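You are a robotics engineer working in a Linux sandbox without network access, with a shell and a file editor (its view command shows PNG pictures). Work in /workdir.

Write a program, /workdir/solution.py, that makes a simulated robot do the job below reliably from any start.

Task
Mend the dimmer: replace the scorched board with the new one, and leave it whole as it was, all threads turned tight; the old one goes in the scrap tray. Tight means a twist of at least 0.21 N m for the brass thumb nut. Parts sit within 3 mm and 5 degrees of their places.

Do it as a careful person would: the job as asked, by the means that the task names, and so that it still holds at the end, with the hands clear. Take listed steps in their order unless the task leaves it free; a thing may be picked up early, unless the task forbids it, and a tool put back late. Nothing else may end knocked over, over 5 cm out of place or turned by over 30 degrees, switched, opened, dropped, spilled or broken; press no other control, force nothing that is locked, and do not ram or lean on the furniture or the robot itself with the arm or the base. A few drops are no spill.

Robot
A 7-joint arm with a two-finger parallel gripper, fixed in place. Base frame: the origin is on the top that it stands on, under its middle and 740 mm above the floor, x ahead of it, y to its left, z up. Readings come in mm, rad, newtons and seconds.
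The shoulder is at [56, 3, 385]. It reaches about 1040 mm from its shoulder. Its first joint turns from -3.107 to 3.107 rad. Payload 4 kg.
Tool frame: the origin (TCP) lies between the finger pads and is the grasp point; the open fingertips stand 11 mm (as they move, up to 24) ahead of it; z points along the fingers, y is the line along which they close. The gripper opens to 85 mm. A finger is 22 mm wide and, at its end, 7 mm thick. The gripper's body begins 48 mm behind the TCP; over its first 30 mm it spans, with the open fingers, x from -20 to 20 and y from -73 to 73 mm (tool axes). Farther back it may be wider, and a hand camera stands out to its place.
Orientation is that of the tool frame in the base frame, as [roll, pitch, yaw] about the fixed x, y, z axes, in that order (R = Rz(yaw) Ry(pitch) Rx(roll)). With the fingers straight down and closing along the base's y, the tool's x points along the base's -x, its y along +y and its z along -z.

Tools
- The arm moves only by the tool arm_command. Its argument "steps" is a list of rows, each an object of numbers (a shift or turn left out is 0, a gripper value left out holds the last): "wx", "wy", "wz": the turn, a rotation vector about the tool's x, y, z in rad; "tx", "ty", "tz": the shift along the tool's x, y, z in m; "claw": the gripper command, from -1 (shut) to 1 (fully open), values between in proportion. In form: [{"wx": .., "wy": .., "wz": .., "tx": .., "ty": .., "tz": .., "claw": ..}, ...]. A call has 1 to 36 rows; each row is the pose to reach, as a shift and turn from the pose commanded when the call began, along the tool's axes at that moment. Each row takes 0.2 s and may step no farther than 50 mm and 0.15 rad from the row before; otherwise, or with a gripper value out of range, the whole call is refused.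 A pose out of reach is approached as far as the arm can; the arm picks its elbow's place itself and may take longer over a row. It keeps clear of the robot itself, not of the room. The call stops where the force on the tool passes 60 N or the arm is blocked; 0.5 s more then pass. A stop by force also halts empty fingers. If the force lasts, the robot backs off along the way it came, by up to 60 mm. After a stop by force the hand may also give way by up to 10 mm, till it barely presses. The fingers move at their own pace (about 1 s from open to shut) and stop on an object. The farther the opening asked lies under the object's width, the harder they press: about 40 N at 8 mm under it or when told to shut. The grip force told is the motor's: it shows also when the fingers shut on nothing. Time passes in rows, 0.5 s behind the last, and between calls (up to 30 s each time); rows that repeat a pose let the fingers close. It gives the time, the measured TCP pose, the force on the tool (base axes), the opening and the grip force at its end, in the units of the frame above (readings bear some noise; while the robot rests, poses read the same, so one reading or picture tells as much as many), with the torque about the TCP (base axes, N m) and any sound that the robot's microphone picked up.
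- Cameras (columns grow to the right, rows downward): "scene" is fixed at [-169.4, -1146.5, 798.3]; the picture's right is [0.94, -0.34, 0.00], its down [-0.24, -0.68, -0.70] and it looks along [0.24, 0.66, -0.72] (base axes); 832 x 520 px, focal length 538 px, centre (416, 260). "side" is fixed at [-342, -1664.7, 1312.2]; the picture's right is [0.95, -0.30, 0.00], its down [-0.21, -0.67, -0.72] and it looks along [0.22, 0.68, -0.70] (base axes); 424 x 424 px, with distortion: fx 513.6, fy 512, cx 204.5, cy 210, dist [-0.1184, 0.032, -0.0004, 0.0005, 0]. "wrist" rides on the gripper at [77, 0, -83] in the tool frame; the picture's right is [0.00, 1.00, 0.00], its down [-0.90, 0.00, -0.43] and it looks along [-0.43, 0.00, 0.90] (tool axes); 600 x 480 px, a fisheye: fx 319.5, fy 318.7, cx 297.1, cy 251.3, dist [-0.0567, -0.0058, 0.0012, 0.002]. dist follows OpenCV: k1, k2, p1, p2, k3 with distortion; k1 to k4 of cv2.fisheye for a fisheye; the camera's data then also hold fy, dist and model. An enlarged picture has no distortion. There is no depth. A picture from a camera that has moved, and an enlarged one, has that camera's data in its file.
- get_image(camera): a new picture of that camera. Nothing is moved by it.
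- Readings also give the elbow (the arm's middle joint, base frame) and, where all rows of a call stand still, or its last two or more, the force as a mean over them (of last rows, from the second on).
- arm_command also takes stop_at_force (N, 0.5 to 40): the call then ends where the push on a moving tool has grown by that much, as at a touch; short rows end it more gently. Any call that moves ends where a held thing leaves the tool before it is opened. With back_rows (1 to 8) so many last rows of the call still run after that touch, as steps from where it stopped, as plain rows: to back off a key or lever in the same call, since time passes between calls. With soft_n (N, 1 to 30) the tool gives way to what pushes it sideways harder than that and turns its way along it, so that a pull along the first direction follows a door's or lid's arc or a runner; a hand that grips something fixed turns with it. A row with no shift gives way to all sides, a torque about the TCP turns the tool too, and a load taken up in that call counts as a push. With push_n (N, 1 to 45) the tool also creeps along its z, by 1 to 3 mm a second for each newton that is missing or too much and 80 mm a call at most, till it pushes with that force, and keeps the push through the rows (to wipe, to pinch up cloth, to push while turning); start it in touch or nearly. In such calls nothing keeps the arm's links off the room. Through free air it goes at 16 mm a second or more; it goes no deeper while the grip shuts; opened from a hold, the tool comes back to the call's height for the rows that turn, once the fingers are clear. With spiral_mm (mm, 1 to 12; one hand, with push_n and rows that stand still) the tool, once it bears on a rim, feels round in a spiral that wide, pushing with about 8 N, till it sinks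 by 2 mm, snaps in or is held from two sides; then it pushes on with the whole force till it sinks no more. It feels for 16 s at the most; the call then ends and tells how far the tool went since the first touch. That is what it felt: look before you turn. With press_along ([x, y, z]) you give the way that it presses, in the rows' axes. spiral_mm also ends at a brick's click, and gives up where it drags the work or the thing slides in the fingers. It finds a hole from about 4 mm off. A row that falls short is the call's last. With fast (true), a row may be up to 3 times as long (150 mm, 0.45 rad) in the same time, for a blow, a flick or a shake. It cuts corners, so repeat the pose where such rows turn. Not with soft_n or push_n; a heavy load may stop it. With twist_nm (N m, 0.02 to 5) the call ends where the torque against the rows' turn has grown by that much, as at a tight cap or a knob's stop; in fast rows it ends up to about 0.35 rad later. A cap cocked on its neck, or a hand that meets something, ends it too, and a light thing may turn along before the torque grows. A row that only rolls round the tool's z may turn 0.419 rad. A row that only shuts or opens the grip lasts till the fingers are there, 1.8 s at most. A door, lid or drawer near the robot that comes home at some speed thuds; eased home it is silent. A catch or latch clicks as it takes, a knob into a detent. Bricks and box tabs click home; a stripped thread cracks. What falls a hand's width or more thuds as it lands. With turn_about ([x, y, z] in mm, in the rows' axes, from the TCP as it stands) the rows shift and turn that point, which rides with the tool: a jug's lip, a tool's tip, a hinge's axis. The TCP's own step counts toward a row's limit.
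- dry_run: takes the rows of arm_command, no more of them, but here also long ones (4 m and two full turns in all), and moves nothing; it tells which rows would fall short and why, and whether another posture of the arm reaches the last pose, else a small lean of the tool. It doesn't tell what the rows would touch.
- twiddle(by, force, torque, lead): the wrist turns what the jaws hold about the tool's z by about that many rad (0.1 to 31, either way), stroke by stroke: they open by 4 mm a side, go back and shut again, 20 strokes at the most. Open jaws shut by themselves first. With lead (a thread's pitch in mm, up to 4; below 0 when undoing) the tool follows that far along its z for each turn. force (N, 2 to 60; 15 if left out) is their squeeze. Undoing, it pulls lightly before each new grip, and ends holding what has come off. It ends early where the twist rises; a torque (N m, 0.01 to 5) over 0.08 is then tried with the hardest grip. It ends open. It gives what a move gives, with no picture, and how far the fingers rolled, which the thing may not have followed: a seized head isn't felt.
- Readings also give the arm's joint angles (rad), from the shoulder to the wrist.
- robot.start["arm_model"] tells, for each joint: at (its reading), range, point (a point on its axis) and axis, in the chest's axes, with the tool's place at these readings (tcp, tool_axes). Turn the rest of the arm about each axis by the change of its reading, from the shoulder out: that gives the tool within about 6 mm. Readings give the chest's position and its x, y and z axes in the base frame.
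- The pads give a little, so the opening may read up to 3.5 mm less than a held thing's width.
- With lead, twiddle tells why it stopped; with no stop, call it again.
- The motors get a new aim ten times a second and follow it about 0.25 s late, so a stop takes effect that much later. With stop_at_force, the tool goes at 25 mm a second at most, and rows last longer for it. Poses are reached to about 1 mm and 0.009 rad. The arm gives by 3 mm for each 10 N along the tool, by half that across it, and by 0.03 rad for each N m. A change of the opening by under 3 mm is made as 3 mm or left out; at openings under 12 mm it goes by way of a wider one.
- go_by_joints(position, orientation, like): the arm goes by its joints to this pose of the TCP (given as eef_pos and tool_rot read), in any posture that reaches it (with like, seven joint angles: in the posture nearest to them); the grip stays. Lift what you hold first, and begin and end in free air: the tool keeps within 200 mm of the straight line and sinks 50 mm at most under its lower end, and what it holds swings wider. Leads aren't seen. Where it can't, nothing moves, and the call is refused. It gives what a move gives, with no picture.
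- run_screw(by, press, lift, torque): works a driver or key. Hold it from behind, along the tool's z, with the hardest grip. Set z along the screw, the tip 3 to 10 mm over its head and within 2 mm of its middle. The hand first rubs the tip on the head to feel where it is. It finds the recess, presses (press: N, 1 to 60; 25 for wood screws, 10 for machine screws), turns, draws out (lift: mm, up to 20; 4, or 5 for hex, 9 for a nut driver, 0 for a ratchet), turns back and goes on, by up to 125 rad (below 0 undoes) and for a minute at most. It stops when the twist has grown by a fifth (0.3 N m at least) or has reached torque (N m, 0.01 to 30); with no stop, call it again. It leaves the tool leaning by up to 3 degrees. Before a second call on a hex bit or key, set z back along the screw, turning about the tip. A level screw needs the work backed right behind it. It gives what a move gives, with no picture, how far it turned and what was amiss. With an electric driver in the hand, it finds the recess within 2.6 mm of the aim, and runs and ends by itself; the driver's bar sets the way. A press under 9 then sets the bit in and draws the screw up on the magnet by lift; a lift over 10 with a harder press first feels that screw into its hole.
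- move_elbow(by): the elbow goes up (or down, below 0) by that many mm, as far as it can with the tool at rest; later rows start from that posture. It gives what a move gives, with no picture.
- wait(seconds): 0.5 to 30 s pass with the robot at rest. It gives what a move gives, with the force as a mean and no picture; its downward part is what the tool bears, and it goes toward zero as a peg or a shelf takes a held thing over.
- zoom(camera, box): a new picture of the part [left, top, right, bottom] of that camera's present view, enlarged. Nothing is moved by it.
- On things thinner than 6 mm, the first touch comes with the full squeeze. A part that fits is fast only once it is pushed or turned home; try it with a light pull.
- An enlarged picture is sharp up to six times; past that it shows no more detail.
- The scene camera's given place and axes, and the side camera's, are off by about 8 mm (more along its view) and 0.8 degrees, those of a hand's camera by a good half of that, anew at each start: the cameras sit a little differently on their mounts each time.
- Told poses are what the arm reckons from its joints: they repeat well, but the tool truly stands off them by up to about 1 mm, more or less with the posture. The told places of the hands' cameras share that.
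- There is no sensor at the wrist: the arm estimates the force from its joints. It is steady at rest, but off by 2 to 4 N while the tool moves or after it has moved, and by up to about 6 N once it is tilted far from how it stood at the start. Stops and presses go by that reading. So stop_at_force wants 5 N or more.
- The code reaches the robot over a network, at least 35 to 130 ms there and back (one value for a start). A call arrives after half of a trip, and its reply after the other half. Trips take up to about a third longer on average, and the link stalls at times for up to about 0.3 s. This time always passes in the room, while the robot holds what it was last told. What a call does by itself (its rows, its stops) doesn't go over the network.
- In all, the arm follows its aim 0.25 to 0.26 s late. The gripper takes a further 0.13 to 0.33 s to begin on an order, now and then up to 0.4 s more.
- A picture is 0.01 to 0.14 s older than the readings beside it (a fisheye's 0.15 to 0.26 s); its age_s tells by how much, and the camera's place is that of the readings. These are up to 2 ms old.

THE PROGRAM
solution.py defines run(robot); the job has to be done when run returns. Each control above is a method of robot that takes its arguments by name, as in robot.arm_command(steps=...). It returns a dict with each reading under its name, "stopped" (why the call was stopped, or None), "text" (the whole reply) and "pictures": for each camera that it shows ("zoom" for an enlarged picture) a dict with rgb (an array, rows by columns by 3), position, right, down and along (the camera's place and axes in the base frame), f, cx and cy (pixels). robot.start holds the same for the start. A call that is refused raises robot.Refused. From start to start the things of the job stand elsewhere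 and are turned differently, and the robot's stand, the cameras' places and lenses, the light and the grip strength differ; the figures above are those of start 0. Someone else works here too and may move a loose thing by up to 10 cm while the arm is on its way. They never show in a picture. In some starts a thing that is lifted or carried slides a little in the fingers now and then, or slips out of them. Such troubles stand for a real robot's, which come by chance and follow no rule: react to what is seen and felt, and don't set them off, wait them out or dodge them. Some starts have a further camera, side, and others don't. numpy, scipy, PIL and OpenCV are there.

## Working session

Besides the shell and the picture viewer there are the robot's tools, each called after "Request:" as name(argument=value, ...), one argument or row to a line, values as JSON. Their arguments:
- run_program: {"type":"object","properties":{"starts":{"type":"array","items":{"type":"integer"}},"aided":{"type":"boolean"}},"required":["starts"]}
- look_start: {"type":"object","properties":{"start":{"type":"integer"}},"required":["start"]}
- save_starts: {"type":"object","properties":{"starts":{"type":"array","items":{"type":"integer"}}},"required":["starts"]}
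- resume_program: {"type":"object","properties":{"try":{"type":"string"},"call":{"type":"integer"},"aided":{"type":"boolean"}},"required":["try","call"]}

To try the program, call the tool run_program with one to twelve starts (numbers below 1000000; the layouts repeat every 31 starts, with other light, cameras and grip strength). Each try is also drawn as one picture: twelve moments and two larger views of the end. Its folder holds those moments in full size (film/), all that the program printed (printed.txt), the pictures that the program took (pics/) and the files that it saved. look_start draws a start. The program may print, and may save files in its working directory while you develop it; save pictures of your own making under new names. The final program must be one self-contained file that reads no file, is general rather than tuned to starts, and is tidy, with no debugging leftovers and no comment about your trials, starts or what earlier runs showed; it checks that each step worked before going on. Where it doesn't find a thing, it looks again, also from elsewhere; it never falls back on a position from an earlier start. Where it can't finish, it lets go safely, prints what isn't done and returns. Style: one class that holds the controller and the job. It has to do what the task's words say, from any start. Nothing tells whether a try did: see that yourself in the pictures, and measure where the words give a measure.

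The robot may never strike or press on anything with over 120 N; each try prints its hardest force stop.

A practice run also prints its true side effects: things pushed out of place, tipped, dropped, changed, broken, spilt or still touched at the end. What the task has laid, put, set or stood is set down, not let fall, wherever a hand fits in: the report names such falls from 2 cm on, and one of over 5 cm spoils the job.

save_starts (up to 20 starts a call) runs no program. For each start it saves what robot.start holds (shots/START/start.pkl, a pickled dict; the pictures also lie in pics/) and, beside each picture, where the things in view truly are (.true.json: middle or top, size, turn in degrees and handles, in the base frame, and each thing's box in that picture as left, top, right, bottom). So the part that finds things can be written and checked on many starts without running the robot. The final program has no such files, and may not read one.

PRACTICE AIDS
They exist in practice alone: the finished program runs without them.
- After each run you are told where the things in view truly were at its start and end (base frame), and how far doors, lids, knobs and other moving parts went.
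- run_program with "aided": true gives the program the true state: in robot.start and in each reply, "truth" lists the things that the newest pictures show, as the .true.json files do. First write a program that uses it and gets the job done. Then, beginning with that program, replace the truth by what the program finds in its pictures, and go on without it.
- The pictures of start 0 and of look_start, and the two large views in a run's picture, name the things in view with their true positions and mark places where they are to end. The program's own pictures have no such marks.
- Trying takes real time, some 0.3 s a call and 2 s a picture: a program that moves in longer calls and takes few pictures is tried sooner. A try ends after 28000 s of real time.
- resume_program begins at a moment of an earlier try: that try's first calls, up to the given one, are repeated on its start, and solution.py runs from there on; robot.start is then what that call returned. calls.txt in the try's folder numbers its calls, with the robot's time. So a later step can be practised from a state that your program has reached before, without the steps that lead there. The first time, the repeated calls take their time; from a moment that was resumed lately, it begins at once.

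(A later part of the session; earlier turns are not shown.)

```bash
cd /workdir && wc -l src/*.py && cat src/a_head.py src/b_sight.py
```

```text
  368 src/a_head.py
  252 src/b_sight.py
  260 src/c_arm.py
  304 src/d_survey.py
  243 src/e_handle.py
   79 src/f_nuts.py
   48 src/g_job.py
    3 src/z_end.py
 1557 total
"""Mends the dimmer: swaps its scorched board for the new one and closes it again.

Lengths are in mm and angles in rad. A pose is a 4 x 4 matrix, in the base frame unless told
otherwise. Every part is modelled as a few upright solids; the same model serves to find it by
its colours, to measure it by its edges and to keep the hand clear of it.
"""

from contextlib import suppress
from functools import lru_cache, partial
from itertools import groupby, product
from types import SimpleNamespace

import cv2
import numpy as np
from numpy.linalg import inv, norm
from scipy.optimize import least_squares
from scipy.spatial.transform import Rotation


# ---------------------------------------------------------------------------------- geometry

def frame(shift=(0, 0, 0), turn=(0, 0, 0)):
    pose = np.eye(4)
    pose[:3, :3] = Rotation.from_rotvec(turn).as_matrix()
    pose[:3, 3] = shift
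    return pose


def flat(x=0, y=0, z=0, yaw=0):
    return frame((x, y, z), (0, 0, yaw))


def downward(yaw, lean=0):
    """The tool with its fingers down, its camera toward yaw and its fingertips leant that way."""
    return flat(yaw=yaw) @ frame(turn=(np.pi, 0, 0)) @ frame(turn=(0, lean, 0))


def rolled(degrees, y=0, z=0):
    return frame((0, y, z), (np.radians(degrees), 0, 0))


def raised(pose, height):
    return flat(z=height) @ pose


def nudged(pose, change):
    return pose @ frame(change[:3], change[3:])


def change_between(start, end):
    """The shift and turn, in the axes of start, that nudge it to end."""
    step = inv(start) @ end
    return np.r_[step[:3, 3], Rotation.from_matrix(step[:3, :3]).as_rotvec()]


def distance(one, other):
    return norm(one[:3, 3] - other[:3, 3])


def heading(pose):
    return np.arctan2(pose[1, 0], pose[0, 0])


def tilt(pose):
    return np.arccos(np.clip(pose[2, 2], -1, 1))


def slant(tool):
    return np.pi - tilt(tool)


def spun_level(pose):
    """The pose turned about its own z till its x is level."""
    return pose @ flat(yaw=np.arctan2(-pose[2, 0], pose[2, 1]))


def backed(tool, length):
    """The tool drawn back that far, as nearly upward as the plane of its finger pads allows."""
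    way = np.array([0, 0, 1]) - tool[:3, 1] * tool[2, 1]
    return flat(*length * way / norm(way)) @ tool


def wrap(angle):
    return (angle + np.pi) % (2 * np.pi) - np.pi


def carry(pose, points):
    return np.asarray(points, float) @ pose[:3, :3].T + pose[:3, 3]


def lattice(*axes):
    return np.stack(np.meshgrid(*axes, indexing="ij"), -1)


def solid(x, y, bottom, top, length, width=None, colours=(), sharp=True):
    """An upright box or, with no width, a cylinder; with no height, a mere marking. Only the
    edges of sharp solids are measured by."""
    return SimpleNamespace(x=x, y=y, bottom=bottom, top=top, length=length, width=width or length,
                           round=width is None, colours=colours, sharp=sharp)


def walls(bottom, top, length, width, thickness, **options):
    x, y = (length - thickness) / 2, (width - thickness) / 2
    return [*[solid(side * x, 0, bottom, top, thickness, width, **options) for side in (-1, 1)],
            *[solid(0, side * y, bottom, top, length, thickness, **options) for side in (-1, 1)]]


def outline(body, z, spacing, grow=0):
    """Points round a solid at the height z, each followed by its tangent."""
    half = np.array([body.length, body.width]) / 2 + grow
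    if body.round:
        angles = np.linspace(0, 2 * np.pi, max(12, int(6.3 * half[0] / spacing)), endpoint=False)
        outward = np.c_[np.cos(angles), np.sin(angles)]
        points, along = outward * half, outward[:, ::-1] * (-1, 1)
    else:
        corners = half * np.array([(1, -1), (1, 1), (-1, 1), (-1, -1), (1, -1)])
        points, along = np.empty((0, 2)), np.empty((0, 2))
        for start, side in zip(corners, np.diff(corners, axis=0)):
            count = int(norm(side) / spacing)
            shares = (np.arange(count) + 1)[:, None] / (count + 1)
            points = np.r_[points, start + shares * side]
            along = np.r_[along, np.tile(side / norm(side), (count, 1))]
    level = np.zeros(len(points))
    return np.c_[points + (body.x, body.y), level + z, along, level]


def rims(body, spacing, grow=0, stretch=0):
    """Points round a solid's bottom and top, moved outward by grow and apart by stretch."""
    ends = body.bottom - stretch, body.top + stretch
    return np.vstack([outline(body, z, spacing, grow)[:, :3] for z in ends])


def covers(body, points, grow=0):
    """Which points lie within the solid's footprint."""
    offset = np.abs(points[..., :2] - (body.x, body.y))
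    if body.round:
        return norm(offset, axis=-1) <= body.length / 2 + grow
    return (offset <= np.array([body.length, body.width]) / 2 + grow + 1e-6).all(-1)


def filling(body, spacing, heights, grow=0):
    """Points all over the solid's footprint at the given heights."""
    axes = [middle + np.linspace(-0.5, 0.5, int(size / spacing) + 2) * max(size + 2 * grow, 0)
            for middle, size in ((body.x, body.length), (body.y, body.width))]
    points = lattice(*axes, heights).reshape(-1, 3)
    points = points[covers(body, points, max(grow, -body.width / 2 + 0.1))]
    return np.r_[points, outline(body, heights[0], spacing, grow)[:, :3]] if body.round else points


def hidden(eye, points, bodies):
    """Which points are out of the eye's sight behind the bodies, given as (pose, solid)."""
    result = np.zeros(len(points), bool)
    for pose, body in bodies:
        angles = np.arange(0, 12, 1 if body.round else 3) * np.pi / 6
        faces = np.r_[np.c_[np.cos(angles), np.sin(angles), 0 * angles], [(0, 0, 1), (0, 0, -1)]]
        half = np.array([body.length, body.width, body.top - body.bottom]) / 2
        extent = np.abs(faces) @ half
        if body.round:
            extent[:-2] = 0.96 * half[0]
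        into = inv(pose @ flat(body.x, body.y, body.bottom + half[2]))
        near = carry(into, points) @ faces.T - extent + 0.15
        far = carry(into, eye) @ faces.T - extent + 0.15
        crossing = near / (near - far + 1e-12)
        enter = np.where(near > far, crossing, 0).max(1)
        leave = np.where(near < far, crossing, 1).min(1)
        result |= (enter < leave) & (half[2] > 0)
    return result


# ------------------------------------------------------------------------------------- models

STUD_X, STUD_TOP, PITCH, THREAD_LENGTH = 94, 113, 1.25, 8
TWIST = 0.27  # N m; a nut counts as tight from 0.21
NUTS = ("first nut", "second nut")
BOARDS = ("old board", "new board")

NUT = [solid(0, 0, 5.4, 16, 28.9, colours=("yellow", "not mat")), solid(0, 0, 16, 16, 8.6),
       solid(0, 0, 0, 5.4, 18, sharp=False), solid(0, 0, 0, 0, 18), solid(0, 0, 0, 0, 10)]
BOARD = [solid(0, 0, 0, 2, 150.4, 50.2, ("green",)), solid(-72.3, 0, 2, 47.5, 1.6, 50, ("green",)),
         solid(0, 0, 4.7, 21.8, 22.3, 18.3, ("yellow",)), solid(0, 0, 2, 23, 10, 24.3),
         solid(66.4, 0, 2, 14.2, 9.3, 26.4, ("light",)), solid(-41.9, 3, 22.8, 22.8, 10.5),
         *[solid(43.3, y, 18.5, 18.5, 8) for y in (-6, 6)]]
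SHAPES = {
    "chassis": [solid(0, 0, 0, 24, 250, 116, ("grey",), sharp=False),
                solid(0, 0, 24, 30, 156, 56, ("light",), sharp=False),
                *walls(24, 34, 158, 58, 2),
                *[solid(x, 0, 24, 79, 15) for x in (-STUD_X, STUD_X)],
                *[solid(x, 0, 79, 112, 8) for x in (-STUD_X, STUD_X)]],
    "stud": [solid(0, 0, 0, 17, 8), solid(0, 0, 18, 18, 6.5)],
    "cover": [solid(0, 0, 0, 71, 230, 86, ("light",)),
              solid(0, 0, 71, 95, 80, 18, ("black",), sharp=False),
              *[solid(x, 0, 71, 71, 10.5) for x in (-STUD_X, STUD_X)]],
    "bar": [solid(0, 0, 0, 11.8, 210.3, 24, ("orange",)),
            *[solid(x, 0, 11.8, 11.8, 9.8) for x in (-STUD_X, STUD_X)]],
    "bench": [],
    "tray": [solid(0, 0, 0, 4, 208, 108, sharp=False), *walls(0, 24, 209, 109, 6, sharp=False),
             solid(0, 0, 25, 25, 209, 109, ("red",)), solid(0, 0, 25, 25, 204.5, 104.5)],
    **dict.fromkeys(NUTS, NUT), **dict.fromkeys(BOARDS, BOARD),
}

# Ranges of log(blue / red), of green against both and of brightness, all measured from the mat's.
COLOURS = {
    "mat": ((-0.14, 0.16), (-0.06, 0.06), (-1.2, 0.6)),
    "grey": ((-0.7, -0.33), (-0.12, 0.07), (-9, 9)),
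    "light": ((-0.7, -0.33), (-0.12, 0.07), (-0.1, 9)),
    "black": ((-0.75, -0.25), (-0.15, 0.1), (-9, -0.65)),
    "green": ((-0.95, 0.1), (0.1, 9), (-9, 9)),
    "yellow": ((-9, -0.9), (0.13, 9), (-9, 9)),
    "orange": ((-9, -1.0), (-0.25, 0.16), (-9, 9)),
    "red": ((-9, -0.9), (-9, -0.25), (-9, 9)),
}

# Where each part sits on the chassis, and how far above that it first meets what guides it.
SEATS = {"cover": flat(z=24), "bar": flat(z=79), **dict.fromkeys(BOARDS, flat(z=30)),
         NUTS[0]: flat(-STUD_X, 0, 95), NUTS[1]: flat(STUD_X, 0, 95)}
ENTRY = {"cover": 20, "bar": 34, **dict.fromkeys(BOARDS, 4), **dict.fromkeys(NUTS, 10)}

# How each part may be gripped: the fingertips' place and yaw, the width there, and a cost.
GRIPS = {
    "cover": [(flat(0, 0, 76.5, yaw), 18, 0) for yaw in (0, np.pi)],
    "bar": [(flat(0, 0, 3, yaw), 24, 0) for yaw in (0, np.pi)],
    **dict.fromkeys(NUTS, [(flat(0, 0, 3, turn * np.pi / 6), 29.5, 0) for turn in range(12)]),
    **dict.fromkeys(BOARDS, [(flat(0, 0, 8.5, yaw), 24.2, 0) for yaw in (0, np.pi)]
                    + [(flat(0, y, 8.5, yaw), 22.3, 0.5 + abs(y) / 4)
                       for y in (0, -9, 9) for yaw in (-np.pi / 2, np.pi / 2)]),
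}

# The same for a part that lies on its side or on its back, each with the frame that it lies in.
SIDE_GRIPS = {
    "cover": [(rolled(-90 * side, 23 * side, 35.5), 71) for side in (-1, 1)],
    "bar": [(rolled(-90 * side, 3 * side, 5.9), 11.8) for side in (-1, 1)],
    **dict.fromkeys(BOARDS, [(rolled(-90 * side, 2 * side, 11.5), 23) for side in (-1, 1)]),
    **dict.fromkeys(NUTS, [(rolled(-90 * side, -7 * side, 10.7) @ flat(yaw=np.pi / 2), 29.5)
                           for side in (-1, 1)]
                    + [(rolled(180, 0, 14) @ flat(yaw=turn * np.pi / 6), 29.5) for turn in range(6)]),
}
# How many degrees from upright a fallen part may be let go: it topples or is turned on from there.
RELEASES = {"cover": (0, 32, 90), "bar": (0, 56, 90), **dict.fromkeys(BOARDS, (0, 50, 90)),
            **dict.fromkeys(NUTS, (0, 28, 104, 180))}

STAND = [solid(15, 43, 0, 101, 210, 346), solid(60, 0, 0, 300, 100), solid(-40, 165, 0, 900, 64)]
CAMERA = np.array([77, 0, -82.5])
UPPER_ARM, FOREARM, WRIST, WRIST_RANGE = 421, 314, (0, 0, -309.5), np.array([254, 724])
SPREAD, HOVER, LIFT = 20, 55, 120
CELL, MAP_SPAN = 2, 1020
COARSE = lattice(*[np.arange(3 - MAP_SPAN, MAP_SPAN, 3 * CELL)] * 2, [0])[:, :, 0]

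# How far a pose may be off, in each shift and turn, when it is fitted to a picture.
LEVEL = (8, 8, 0.01, 1e-5, 1e-5, 0.1)
ON_THREAD = (3, 3, 4, 1e-5, 1e-5, 1e-5)
FREE = (6, 6, 6, 0.2, 0.2, 0.2)
IN_HAND = (4, 0.5, 4, 0.01, 0.1, 0.01)


def hand(gap):
    """The hand's solids in the tool frame: the seven that its camera can see come first."""
    tip = np.interp(gap, (30, 45, 65, 85), (23.5, 21.6, 17.5, 11))
    link = min(40, 73.5 - gap / 2)
    return [*[solid(0, side * (gap / 2 + 5), -5, tip, 22, 10) for side in (-1, 1)],
            *[solid(0, side * (gap / 2 + 10), -40, tip - 26, 28, 19) for side in (-1, 1)],
            *[solid(0, side * (gap + link) / 2, -90, tip - 52, 38, link) for side in (-1, 1)],
            solid(0, 0, -100, -58, 40, 84), solid(0, 0, -90, -48, 38, 146), solid(0, 0, -300, -85, 84),
            solid(-40, 0, -120, -83, 24, 40), solid(69, 0, -125, -80, 62, 28),
            solid(84, 0, -80, -66, 32, 28),
            solid(56, 0, -162, -140, 44, 94), solid(0, 0, -360, -265, 140)]


def skin(bodies, grow=0):
    """Points all over the solids' surfaces."""
    points = []
    for body in bodies:
        ends = body.bottom - grow, body.top + grow
        points.append(filling(body, 8, ends, grow))
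        points += [outline(body, z, 8, grow)[:, :3] for z in np.arange(*ends, 16)]
    return np.vstack(points)


@lru_cache
def hand_skin(gap):
    """Points all over the hand, in the tool frame, with a margin round all but the fingertips."""
    return np.r_[skin(hand(gap)[:2]), skin(hand(gap)[2:], 4)]


def makeshift_grips(name):
    """Grips for a part that lies on its side or hard by something else, each with the spread."""
    grips = GRIPS[name] + [(tips @ flat(yaw=yaw), width, 0)
                           for tips, width in SIDE_GRIPS[name] for yaw in (0, np.pi)]
    shifts = (0, -45, 45, -80, 80) if name == "bar" else (0,)
    return [(flat(x) @ tips, width, cost + abs(x) / 30 + (SPREAD - spread) / 6, spread)
            for (tips, width, cost), x, spread in product(grips, shifts, (SPREAD, 8))]


@lru_cache
def grasps(name, makeshift=False):
    """The ways to hold a part, each with the tool's pose in the part's frame and, for a nut, the
    spin that brings the line of the fingers onto its x axis."""
    grips = makeshift_grips(name) if makeshift else [(*grip, SPREAD) for grip in GRIPS[name]]
    leans, result = np.radians(np.arange(-56 if makeshift else -42, 43, 7)), []
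    for (tips, width, cost, spread), lean in product(grips, leans):
        pads = tips @ flat(z=7 * np.cos(lean) + 11 * abs(np.sin(lean)))
        pose, opening = pads @ downward(0, lean) @ flat(z=-16.5), min(width + spread, 85)
        points = carry(pose, hand_skin(opening))
        if not any(covers(body, points[(body.bottom < points[:, 2]) & (points[:, 2] < body.top + 1)], 3).any()
                   for body in SHAPES[name] if body.top > body.bottom):
            result.append(SimpleNamespace(
                pose=pose, width=width, opening=opening, yaw=heading(tips), cost=cost + 4 * abs(lean),
                spin=np.arctan2(-tips[1, 1], tips[0, 1]) * (name in NUTS), makeshift=makeshift))
    return sorted(result, key=lambda grasp: grasp.cost)


@lru_cache
def lying(name, degrees):
    """The pose of a part that is rolled out of the upright, over the origin and touching down."""
    attitude = rolled(degrees)
    points = carry(attitude, np.vstack([rims(body, 4) for body in SHAPES[name]]))
    return flat(*-(points.min(0) + points.max(0))[:2] / 2, -points[:, 2].min()) @ attitude


def size(name):
    """A part's length, width and height."""
    return np.max([(body.length, body.width, body.top) for body in SHAPES[name]], axis=0)


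def core(name):
    """The middle of a part's main solid."""
    return np.array([0, 0, SHAPES[name][0].bottom + SHAPES[name][0].top]) / 2


def corners(name):
    return lattice((-0.5, 0.5), (-0.5, 0.5), (0, 1)).reshape(-1, 3) * size(name)


def mismatch(name, pose, goal):
    """How far the part's farthest corner is from where it would be at the goal."""
    points = [(0, 0, 0)] if name in NUTS else corners(name)
< truncated 70 characters >()


def cells(points):
    """The index of the map cells under the points."""
    index = np.clip((points[..., :2] + MAP_SPAN) / CELL, 0, 2 * MAP_SPAN / CELL - 1).astype(int)
    return index[..., 0], index[..., 1]


def stamp(heights, bodies, grow):
    """Raises a height map to the tops of the bodies, given as (pose, solid)."""
    for pose, body in (item for item in bodies if item[1].top > item[1].bottom):
        points = carry(pose, rims(body, 2, grow, 0))
        hull = cv2.convexHull(np.stack(cells(points)[::-1], -1).astype(np.int32))
        left, top, width, height = cv2.boundingRect(hull)
        patch = np.zeros((height, width), np.float32)
        cv2.fillConvexPoly(patch, hull - (left, top), points[:, 2].max())
        window = heights[top:top + height, left:left + width]
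        np.maximum(window, patch, out=window)
    return heights


def widened(image, length):
    """The map with its high places grown outward by that length."""
    across = 2 * int(length / CELL) + 1
    return cv2.dilate(image, np.ones((across, across), np.uint8))


def inland(mask):
    """How far each cell lies inside the mask."""
    return CELL * cv2.distanceTransform(mask.astype(np.uint8), cv2.DIST_L2, 5)


# ----------------------------------------------------------------------------------- pictures

def make_view(picture, mount=np.zeros(6)):
    """A picture with its camera's pose; mount is how the camera truly sits against the told pose."""
    axes = np.c_[picture["right"], picture["down"], picture["along"]]
    told = frame(picture["position"], Rotation.from_matrix(axes).as_rotvec())
    image = cv2.GaussianBlur(picture["rgb"].astype(np.float32), (0, 0), 0.9)
    return SimpleNamespace(
        told=told, pose=nudged(told, mount), image=image, masks={},
        usable=np.ones(image.shape[:2], np.uint8),
        focal=np.array([picture["f"], picture.get("fy") or picture["f"]]),
        centre=np.array([picture["cx"], picture["cy"]]) - 0.5,
        fisheye=picture["dist"] if picture.get("model") == "fisheye" else None)


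def project(view, points):
    local = (points - view.pose[:3, 3]) @ view.pose[:3, :3]
    slope = local[..., :2] / np.maximum(local[..., 2:], 1e-3)
    if view.fisheye is not None:
        radius = norm(slope, axis=-1, keepdims=True) + 1e-9
        angle = np.arctan(radius)
        slope = slope / radius * angle * np.polyval([*view.fisheye[::-1], 1], angle ** 2)
    return np.clip(slope * view.focal + view.centre, -5000, 5000)


def sample(image, pixels, mode=cv2.INTER_NEAREST):
    """The image's values at the pixels, zero outside it."""
    count = pixels.size // 2
    spots = np.resize(pixels.astype(np.float32), (count // 256 + 1, 256, 2))
    values = cv2.remap(image, spots, None, mode).reshape(-1, *image.shape[2:])
    return values[:count].reshape(pixels.shape[:-1] + image.shape[2:])


def blank_out(view, pose, bodies):
    """Marks as unusable what the solids at that pose cover, and a fisheye's black corners."""
    for body in bodies:
        pixels = project(view, carry(pose, filling(body, 10, (body.bottom, body.top), 1)))
        cv2.fillConvexPoly(view.usable, cv2.convexHull(pixels.astype(np.int32)), 0)
    if view.fisheye is not None:
        pixels = lattice(*map(np.arange, view.usable.shape))[..., ::-1]
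        view.usable[norm((pixels - view.centre) / view.focal, axis=-1) > 0.95] = 0
    view.masks = {}


def colour_mask(view, colour):
    """Which usable pixels have that colour. The blue mat serves as the colour chart."""
    if not view.masks:
        red, green, blue = np.log(view.image + 6).transpose(2, 0, 1)
        tones = np.dstack([blue - red, green - (red + blue) / 2, (red + green + blue) / 3])
        lit = tones[(view.usable > 0) & (tones[..., 2] > 3.3)]
        counts, blues, greens = np.histogram2d(*lit.T[:2], (30, 16), ((0.1, 1), (-0.1, 0.22)))
        votes = cv2.GaussianBlur(counts, (0, 0), 1) * blues[1:, None] ** 3
        row, column = np.unravel_index(votes.argmax(), votes.shape)
        peak = np.array([blues[row] + 0.015, greens[column] + 0.01])
        mat = lit[(np.abs(lit[:, :2] - peak) < (0.08, 0.04)).all(1)]
        tones -= np.median(mat, 0) if len(mat) > 500 else (0.5, 0.05, 4.6)
        for name, ranges in COLOURS.items():
            view.masks[name] = (cv2.inRange(tones, *zip(*ranges)) > 0) * view.usable
        view.masks["not mat"] = view.usable - view.masks["mat"]
    return view.masks[colour]


def probes(bodies):
    """Where each colour of the bodies shows from above (weight > 0) and just ends (weight < 0)."""
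    result = []
    for pose, body in bodies:
        for colour in body.colours if body.length > 4 else ():
            spacing = max(5, (body.length + body.width) / 12)
            inset = min(4, body.width / 8)
            inside = carry(pose, outline(body, body.top, spacing, -inset)[:, :3])
            inside = inside[~hidden(carry(pose, (0, 0, 1e5)), inside, bodies)]
            around = carry(pose, outline(body, body.top, spacing, inset + 2)[:, :3])
            if len(inside) > 3:
                weight = np.sqrt(body.length + body.width)
                result += [(point, colour, weight / len(inside)) for point in inside]
                result += [(point, colour, -weight / len(around)) for point in around]
    return result


def search(views, bodies, near, span, yaws, shunned=()):
    """The level pose within span of near at which the bodies' colours match the views best.

    Returns it with its score, which is 1 for a perfect match. Places within 20 mm of a shunned
    pose are left out, and of two equal matches the nearer one wins.
    """
    tests, step = probes(bodies), 3 if span < 300 else 5
    border = int(max(norm(point[:2]) for point, _, _ in tests) / step) + 2
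    half = int(span / step) + border
    axis = np.arange(-half, half + 1) * step
    ground = lattice(axis, axis, [0])[:, :, 0] + near[:3, 3]
    overhead = [(1 + (norm((ground - view.pose[:3, 3])[..., :2], axis=-1) / 150) ** 2) ** -2
                for view in views]
    maps = {}
    for height, colour in {(round(point[2]), colour) for point, colour, _ in tests}:
        votes, looks = 3e-6, 1e-5
        for view, weight in zip(views, overhead):
            pixels = project(view, ground + (0, 0, height))
            votes = votes + weight * sample(colour_mask(view, colour), pixels)
            looks = looks + weight * sample(view.usable, pixels)
        maps[height, colour] = cv2.GaussianBlur((votes / looks).astype(np.float32), (0, 0), 0.6)
    places = ground[border:-border, border:-border]
    cost = 0.04 * norm(places - near[:3, 3], axis=-1) / span
    for pose in shunned:
        cost[norm(places[..., :2] - pose[:2, 3], axis=-1) < 20] = 9
    total = sum(max(weight, 0) for _, _, weight in tests)
    count, best = len(places), (None, -9)
    for yaw in yaws:
        score = -cost.astype(np.float32)
        shifts = np.round(carry(flat(yaw=yaw), [test[0] for test in tests]) / step).astype(int)
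        for (point, colour, weight), (row, column, _) in zip(tests, shifts + border):
            patch = maps[round(point[2]), colour][row:row + count, column:column + count]
            score += np.float32(weight / total) * patch
        if score.max() > best[1]:
            best = flat(*places[np.unravel_index(score.argmax(), score.shape)], yaw), score.max()
    return best


def facets(body):
    """Points all over a solid, taken as a box, and their outward normals scaled by their areas."""
    half = np.array([body.length, body.width, body.top - body.bottom]) / 2
    half[:2] *= 0.89 if body.round else 1
    counts = np.clip(np.sqrt(half), 2, 9).astype(int)
    points, normals = [], []
    for axis, side in product(range(3), (-1, 1)):
        axes = [(np.arange(count) + 0.5) * 2 / count - 1 for count in counts]
        axes[axis] = [side]
        face = lattice(*axes).reshape(-1, 3)
        points += list(face * half + (body.x, body.y, body.bottom + half[2]))
        normals += [side * np.eye(3)[axis] * half.prod() / half[axis] / len(face)] * len(face)
    return np.array(points), np.array(normals)


def swarm(score, places, body):
    """Breeds guesses at the pose of a solid that lies near one of the places in any attitude;
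    returns the pose, about the solid's middle, that scores best."""
    random = np.random.default_rng(0)
    places = random.choice(places, 4000)
    turns = Rotation.from_euler("xyz", random.uniform(-1, 1, places.shape) * (np.pi, 0.4, np.pi))
    sizes = np.array([body.length, body.width, body.width])
    strides = np.r_[np.sqrt(sizes), 12 / sizes[[1, 0, 0]]]
    for scatter in np.geomspace(1, 0.1, 14):
        parents = np.tile(np.argsort(-score(places, turns))[:60], 15)
        steps = scatter * strides * random.normal(size=(len(parents), 6))
        steps[:60] = 0
        places = places[parents] + turns[parents].apply(steps[:, :3])
        turns = turns[parents] * Rotation.from_rotvec(steps[:, 3:])
    return frame(places[0], turns[0].as_rotvec())


def visible_edges(view, bodies, pose, others):
    """The points and tangents, in the part's frame, of those edges that the view can show."""
    eye = view.pose[:3, 3]
    edges = []
    for body in bodies:
        if not body.sharp:
            continue
        spacing = 2.5 if body.length < 100 else 4
        edges += [outline(body, z, spacing) for z in {body.top, body.bottom}]
        if body.round:
            toward = carry(inv(pose), eye)[:2] - (body.x, body.y)
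            spread = np.arccos(min(1, body.length / 2 / norm(toward)))
            for angle in np.arctan2(toward[1], toward[0]) + np.array([-spread, spread]):
                x, y = (body.x, body.y) + body.length / 2 * np.array([np.cos(angle), np.sin(angle)])
                if norm(toward) > 0.2 * norm(eye - pose[:3, 3]):
                    edges += [[(x, y, z, 0, 0, 1)] for z in np.arange(body.bottom + 2, body.top - 1, 2)]
    edges = np.vstack(edges)
    points = carry(pose, edges[:, :3])
    seen = sample(view.usable, project(view, points)) > 0
    return edges[seen & ~hidden(eye, points, [(pose, body) for body in bodies] + list(others))]


def edge_candidates(view, edges, pose, reach):
    """For each model edge point, the strongest steps in the picture across it, within reach."""
    points = carry(pose, edges[:, :3])
    pixels = project(view, points)
    along = project(view, carry(pose, edges[:, :3] + 0.2 * edges[:, 3:])) - pixels
    along /= norm(along, axis=1, keepdims=True) + 1e-9
    across = along[:, ::-1] * (1, -1)
    scale = norm(points - view.pose[:3, 3], axis=1, keepdims=True) / view.focal[0]
    width = int(np.clip(reach / np.median(scale), 3, 90)) + 2
    steps = np.arange(-width, width + 1)
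    strip = (pixels[:, None, None] + across[:, None, None] * steps[:, None, None]
             + along[:, None, None] * np.arange(-2, 3)[:, None])
    profile = sample(view.image, strip, cv2.INTER_LINEAR).mean(2)
    slope = norm(profile[:, 2:] - profile[:, :-2], axis=2) / 2
    before, here, after = slope[:, :-2], slope[:, 1:-1], slope[:, 2:]
    peak = (here > before) & (here >= after) & (here > 2)
    peak &= sample(view.usable, strip[:, 2:-2, 2]) > 0
    offsets = steps[2:-2] + 0.5 * (before - after) / np.minimum(before - 2 * here + after, -1e-6)
    strength = np.where(peak, here / (here + 6), 0)
    best = np.argsort(-strength, axis=1)[:, :5]
    return (pixels, across * scale, np.take_along_axis(offsets, best, 1) * scale,
            np.take_along_axis(strength, best, 1))


def edge_evidence(view, bodies, others, pose, pivot, reach):
    """The part's edges in one view: its visible edge points, their candidates in the picture, and
    how far each point moves across its edge for each shift and turn of the pivot frame."""
    edges = visible_edges(view, bodies, pose, others)
    if len(edges) < 12:
        return None
    pixels, normals, offsets, strength = edge_candidates(view, edges, pose, reach)
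    slopes = np.empty((len(edges), 6))
    for axis, small in enumerate(np.diag([0.1] * 3 + [0.001] * 3)):
        shifted = project(view, carry(nudged(pivot, small) @ inv(pivot) @ pose, edges[:, :3]))
        slopes[:, axis] = ((shifted - pixels) * normals).sum(1) / small[axis]
    return edges, pixels, normals, offsets, strength, slopes


def fit(views, bodies, pose, doubt, reach=6, others=(), pivot=None):
    """Moves a part's pose till its edges lie on the pictures'.

    doubt is how far the pose may be off in each shift and turn of the pivot frame (by default a
    level one along the part). The result holds the pose, the edge points with the pixels and
    normals at which they were seen, and as its quality the share found of those edges that fix
    the part lengthwise or of those that fix it crosswise, whichever is less.
    """
    pivot = flat(*pose[:3, 3], heading(pose)) if pivot is None else pivot
    within, doubt, change = inv(pivot) @ pose, np.array(doubt, float), np.zeros(6)
    for stage, span in enumerate((reach, 2, 1)):
        moved = nudged(pivot, change)
        evidence = [edge_evidence(view, bodies, others, moved @ within, moved, 1.3 * span) for view in views]
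        if not any(evidence):
            return SimpleNamespace(pose=pose, quality=0)
        edges, pixels, normals, offsets, strength, slopes = map(np.concatenate, zip(*filter(None, evidence)))
        pixel_size = np.median(norm(normals, axis=1))
        step, widths = np.zeros(6), (0.5, 0.4, 0.3, 0.3)
        if stage == 0:
            lever = np.abs(slopes).max(0) + 1e-9
            limits = np.minimum(reach / lever, 2.5 * doubt)
            loose = np.argsort(-limits * lever)[:3]
            trials = np.zeros((13 ** 3, 6))
            trials[:, loose] = lattice(*np.outer(limits[loose], np.linspace(-1, 1, 13))).reshape(-1, 3)
            misses = (offsets - (trials @ slopes.T)[..., None]) / (reach / 6)
            step = trials[(strength * np.exp(-0.5 * misses ** 2)).max(2).sum(1).argmax()]
            widths = (reach / 6, reach / 6, reach / 9, 0.5)
        for width in widths:
            misses = offsets - (slopes @ step)[:, None]
            support = strength * np.exp(-0.5 * (misses / max(width, 0.6 * pixel_size)) ** 2)
            chosen = np.arange(len(edges)), support.argmax(1)
            weighted = slopes.T * support[chosen] / 0.4 ** 2
            step = step + np.linalg.solve(weighted @ slopes + np.diag(doubt ** -2),
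                                          weighted @ misses[chosen] - (change + step) / doubt ** 2)
        change += step
    found = (strength[chosen] > 0) & (np.abs(misses[chosen]) < max(0.5, 1.2 * pixel_size))
    pixels = pixels + normals * (offsets[chosen] / (normals ** 2).sum(1))[:, None]
    telling = slopes[:, :2] ** 2
    quality = ((found @ telling + 1) / (telling.sum(0) + 2)).min()
    return SimpleNamespace(pose=nudged(pivot, change) @ within, quality=quality, edges=edges,
                           found=found, pixels=pixels, normals=normals)
```

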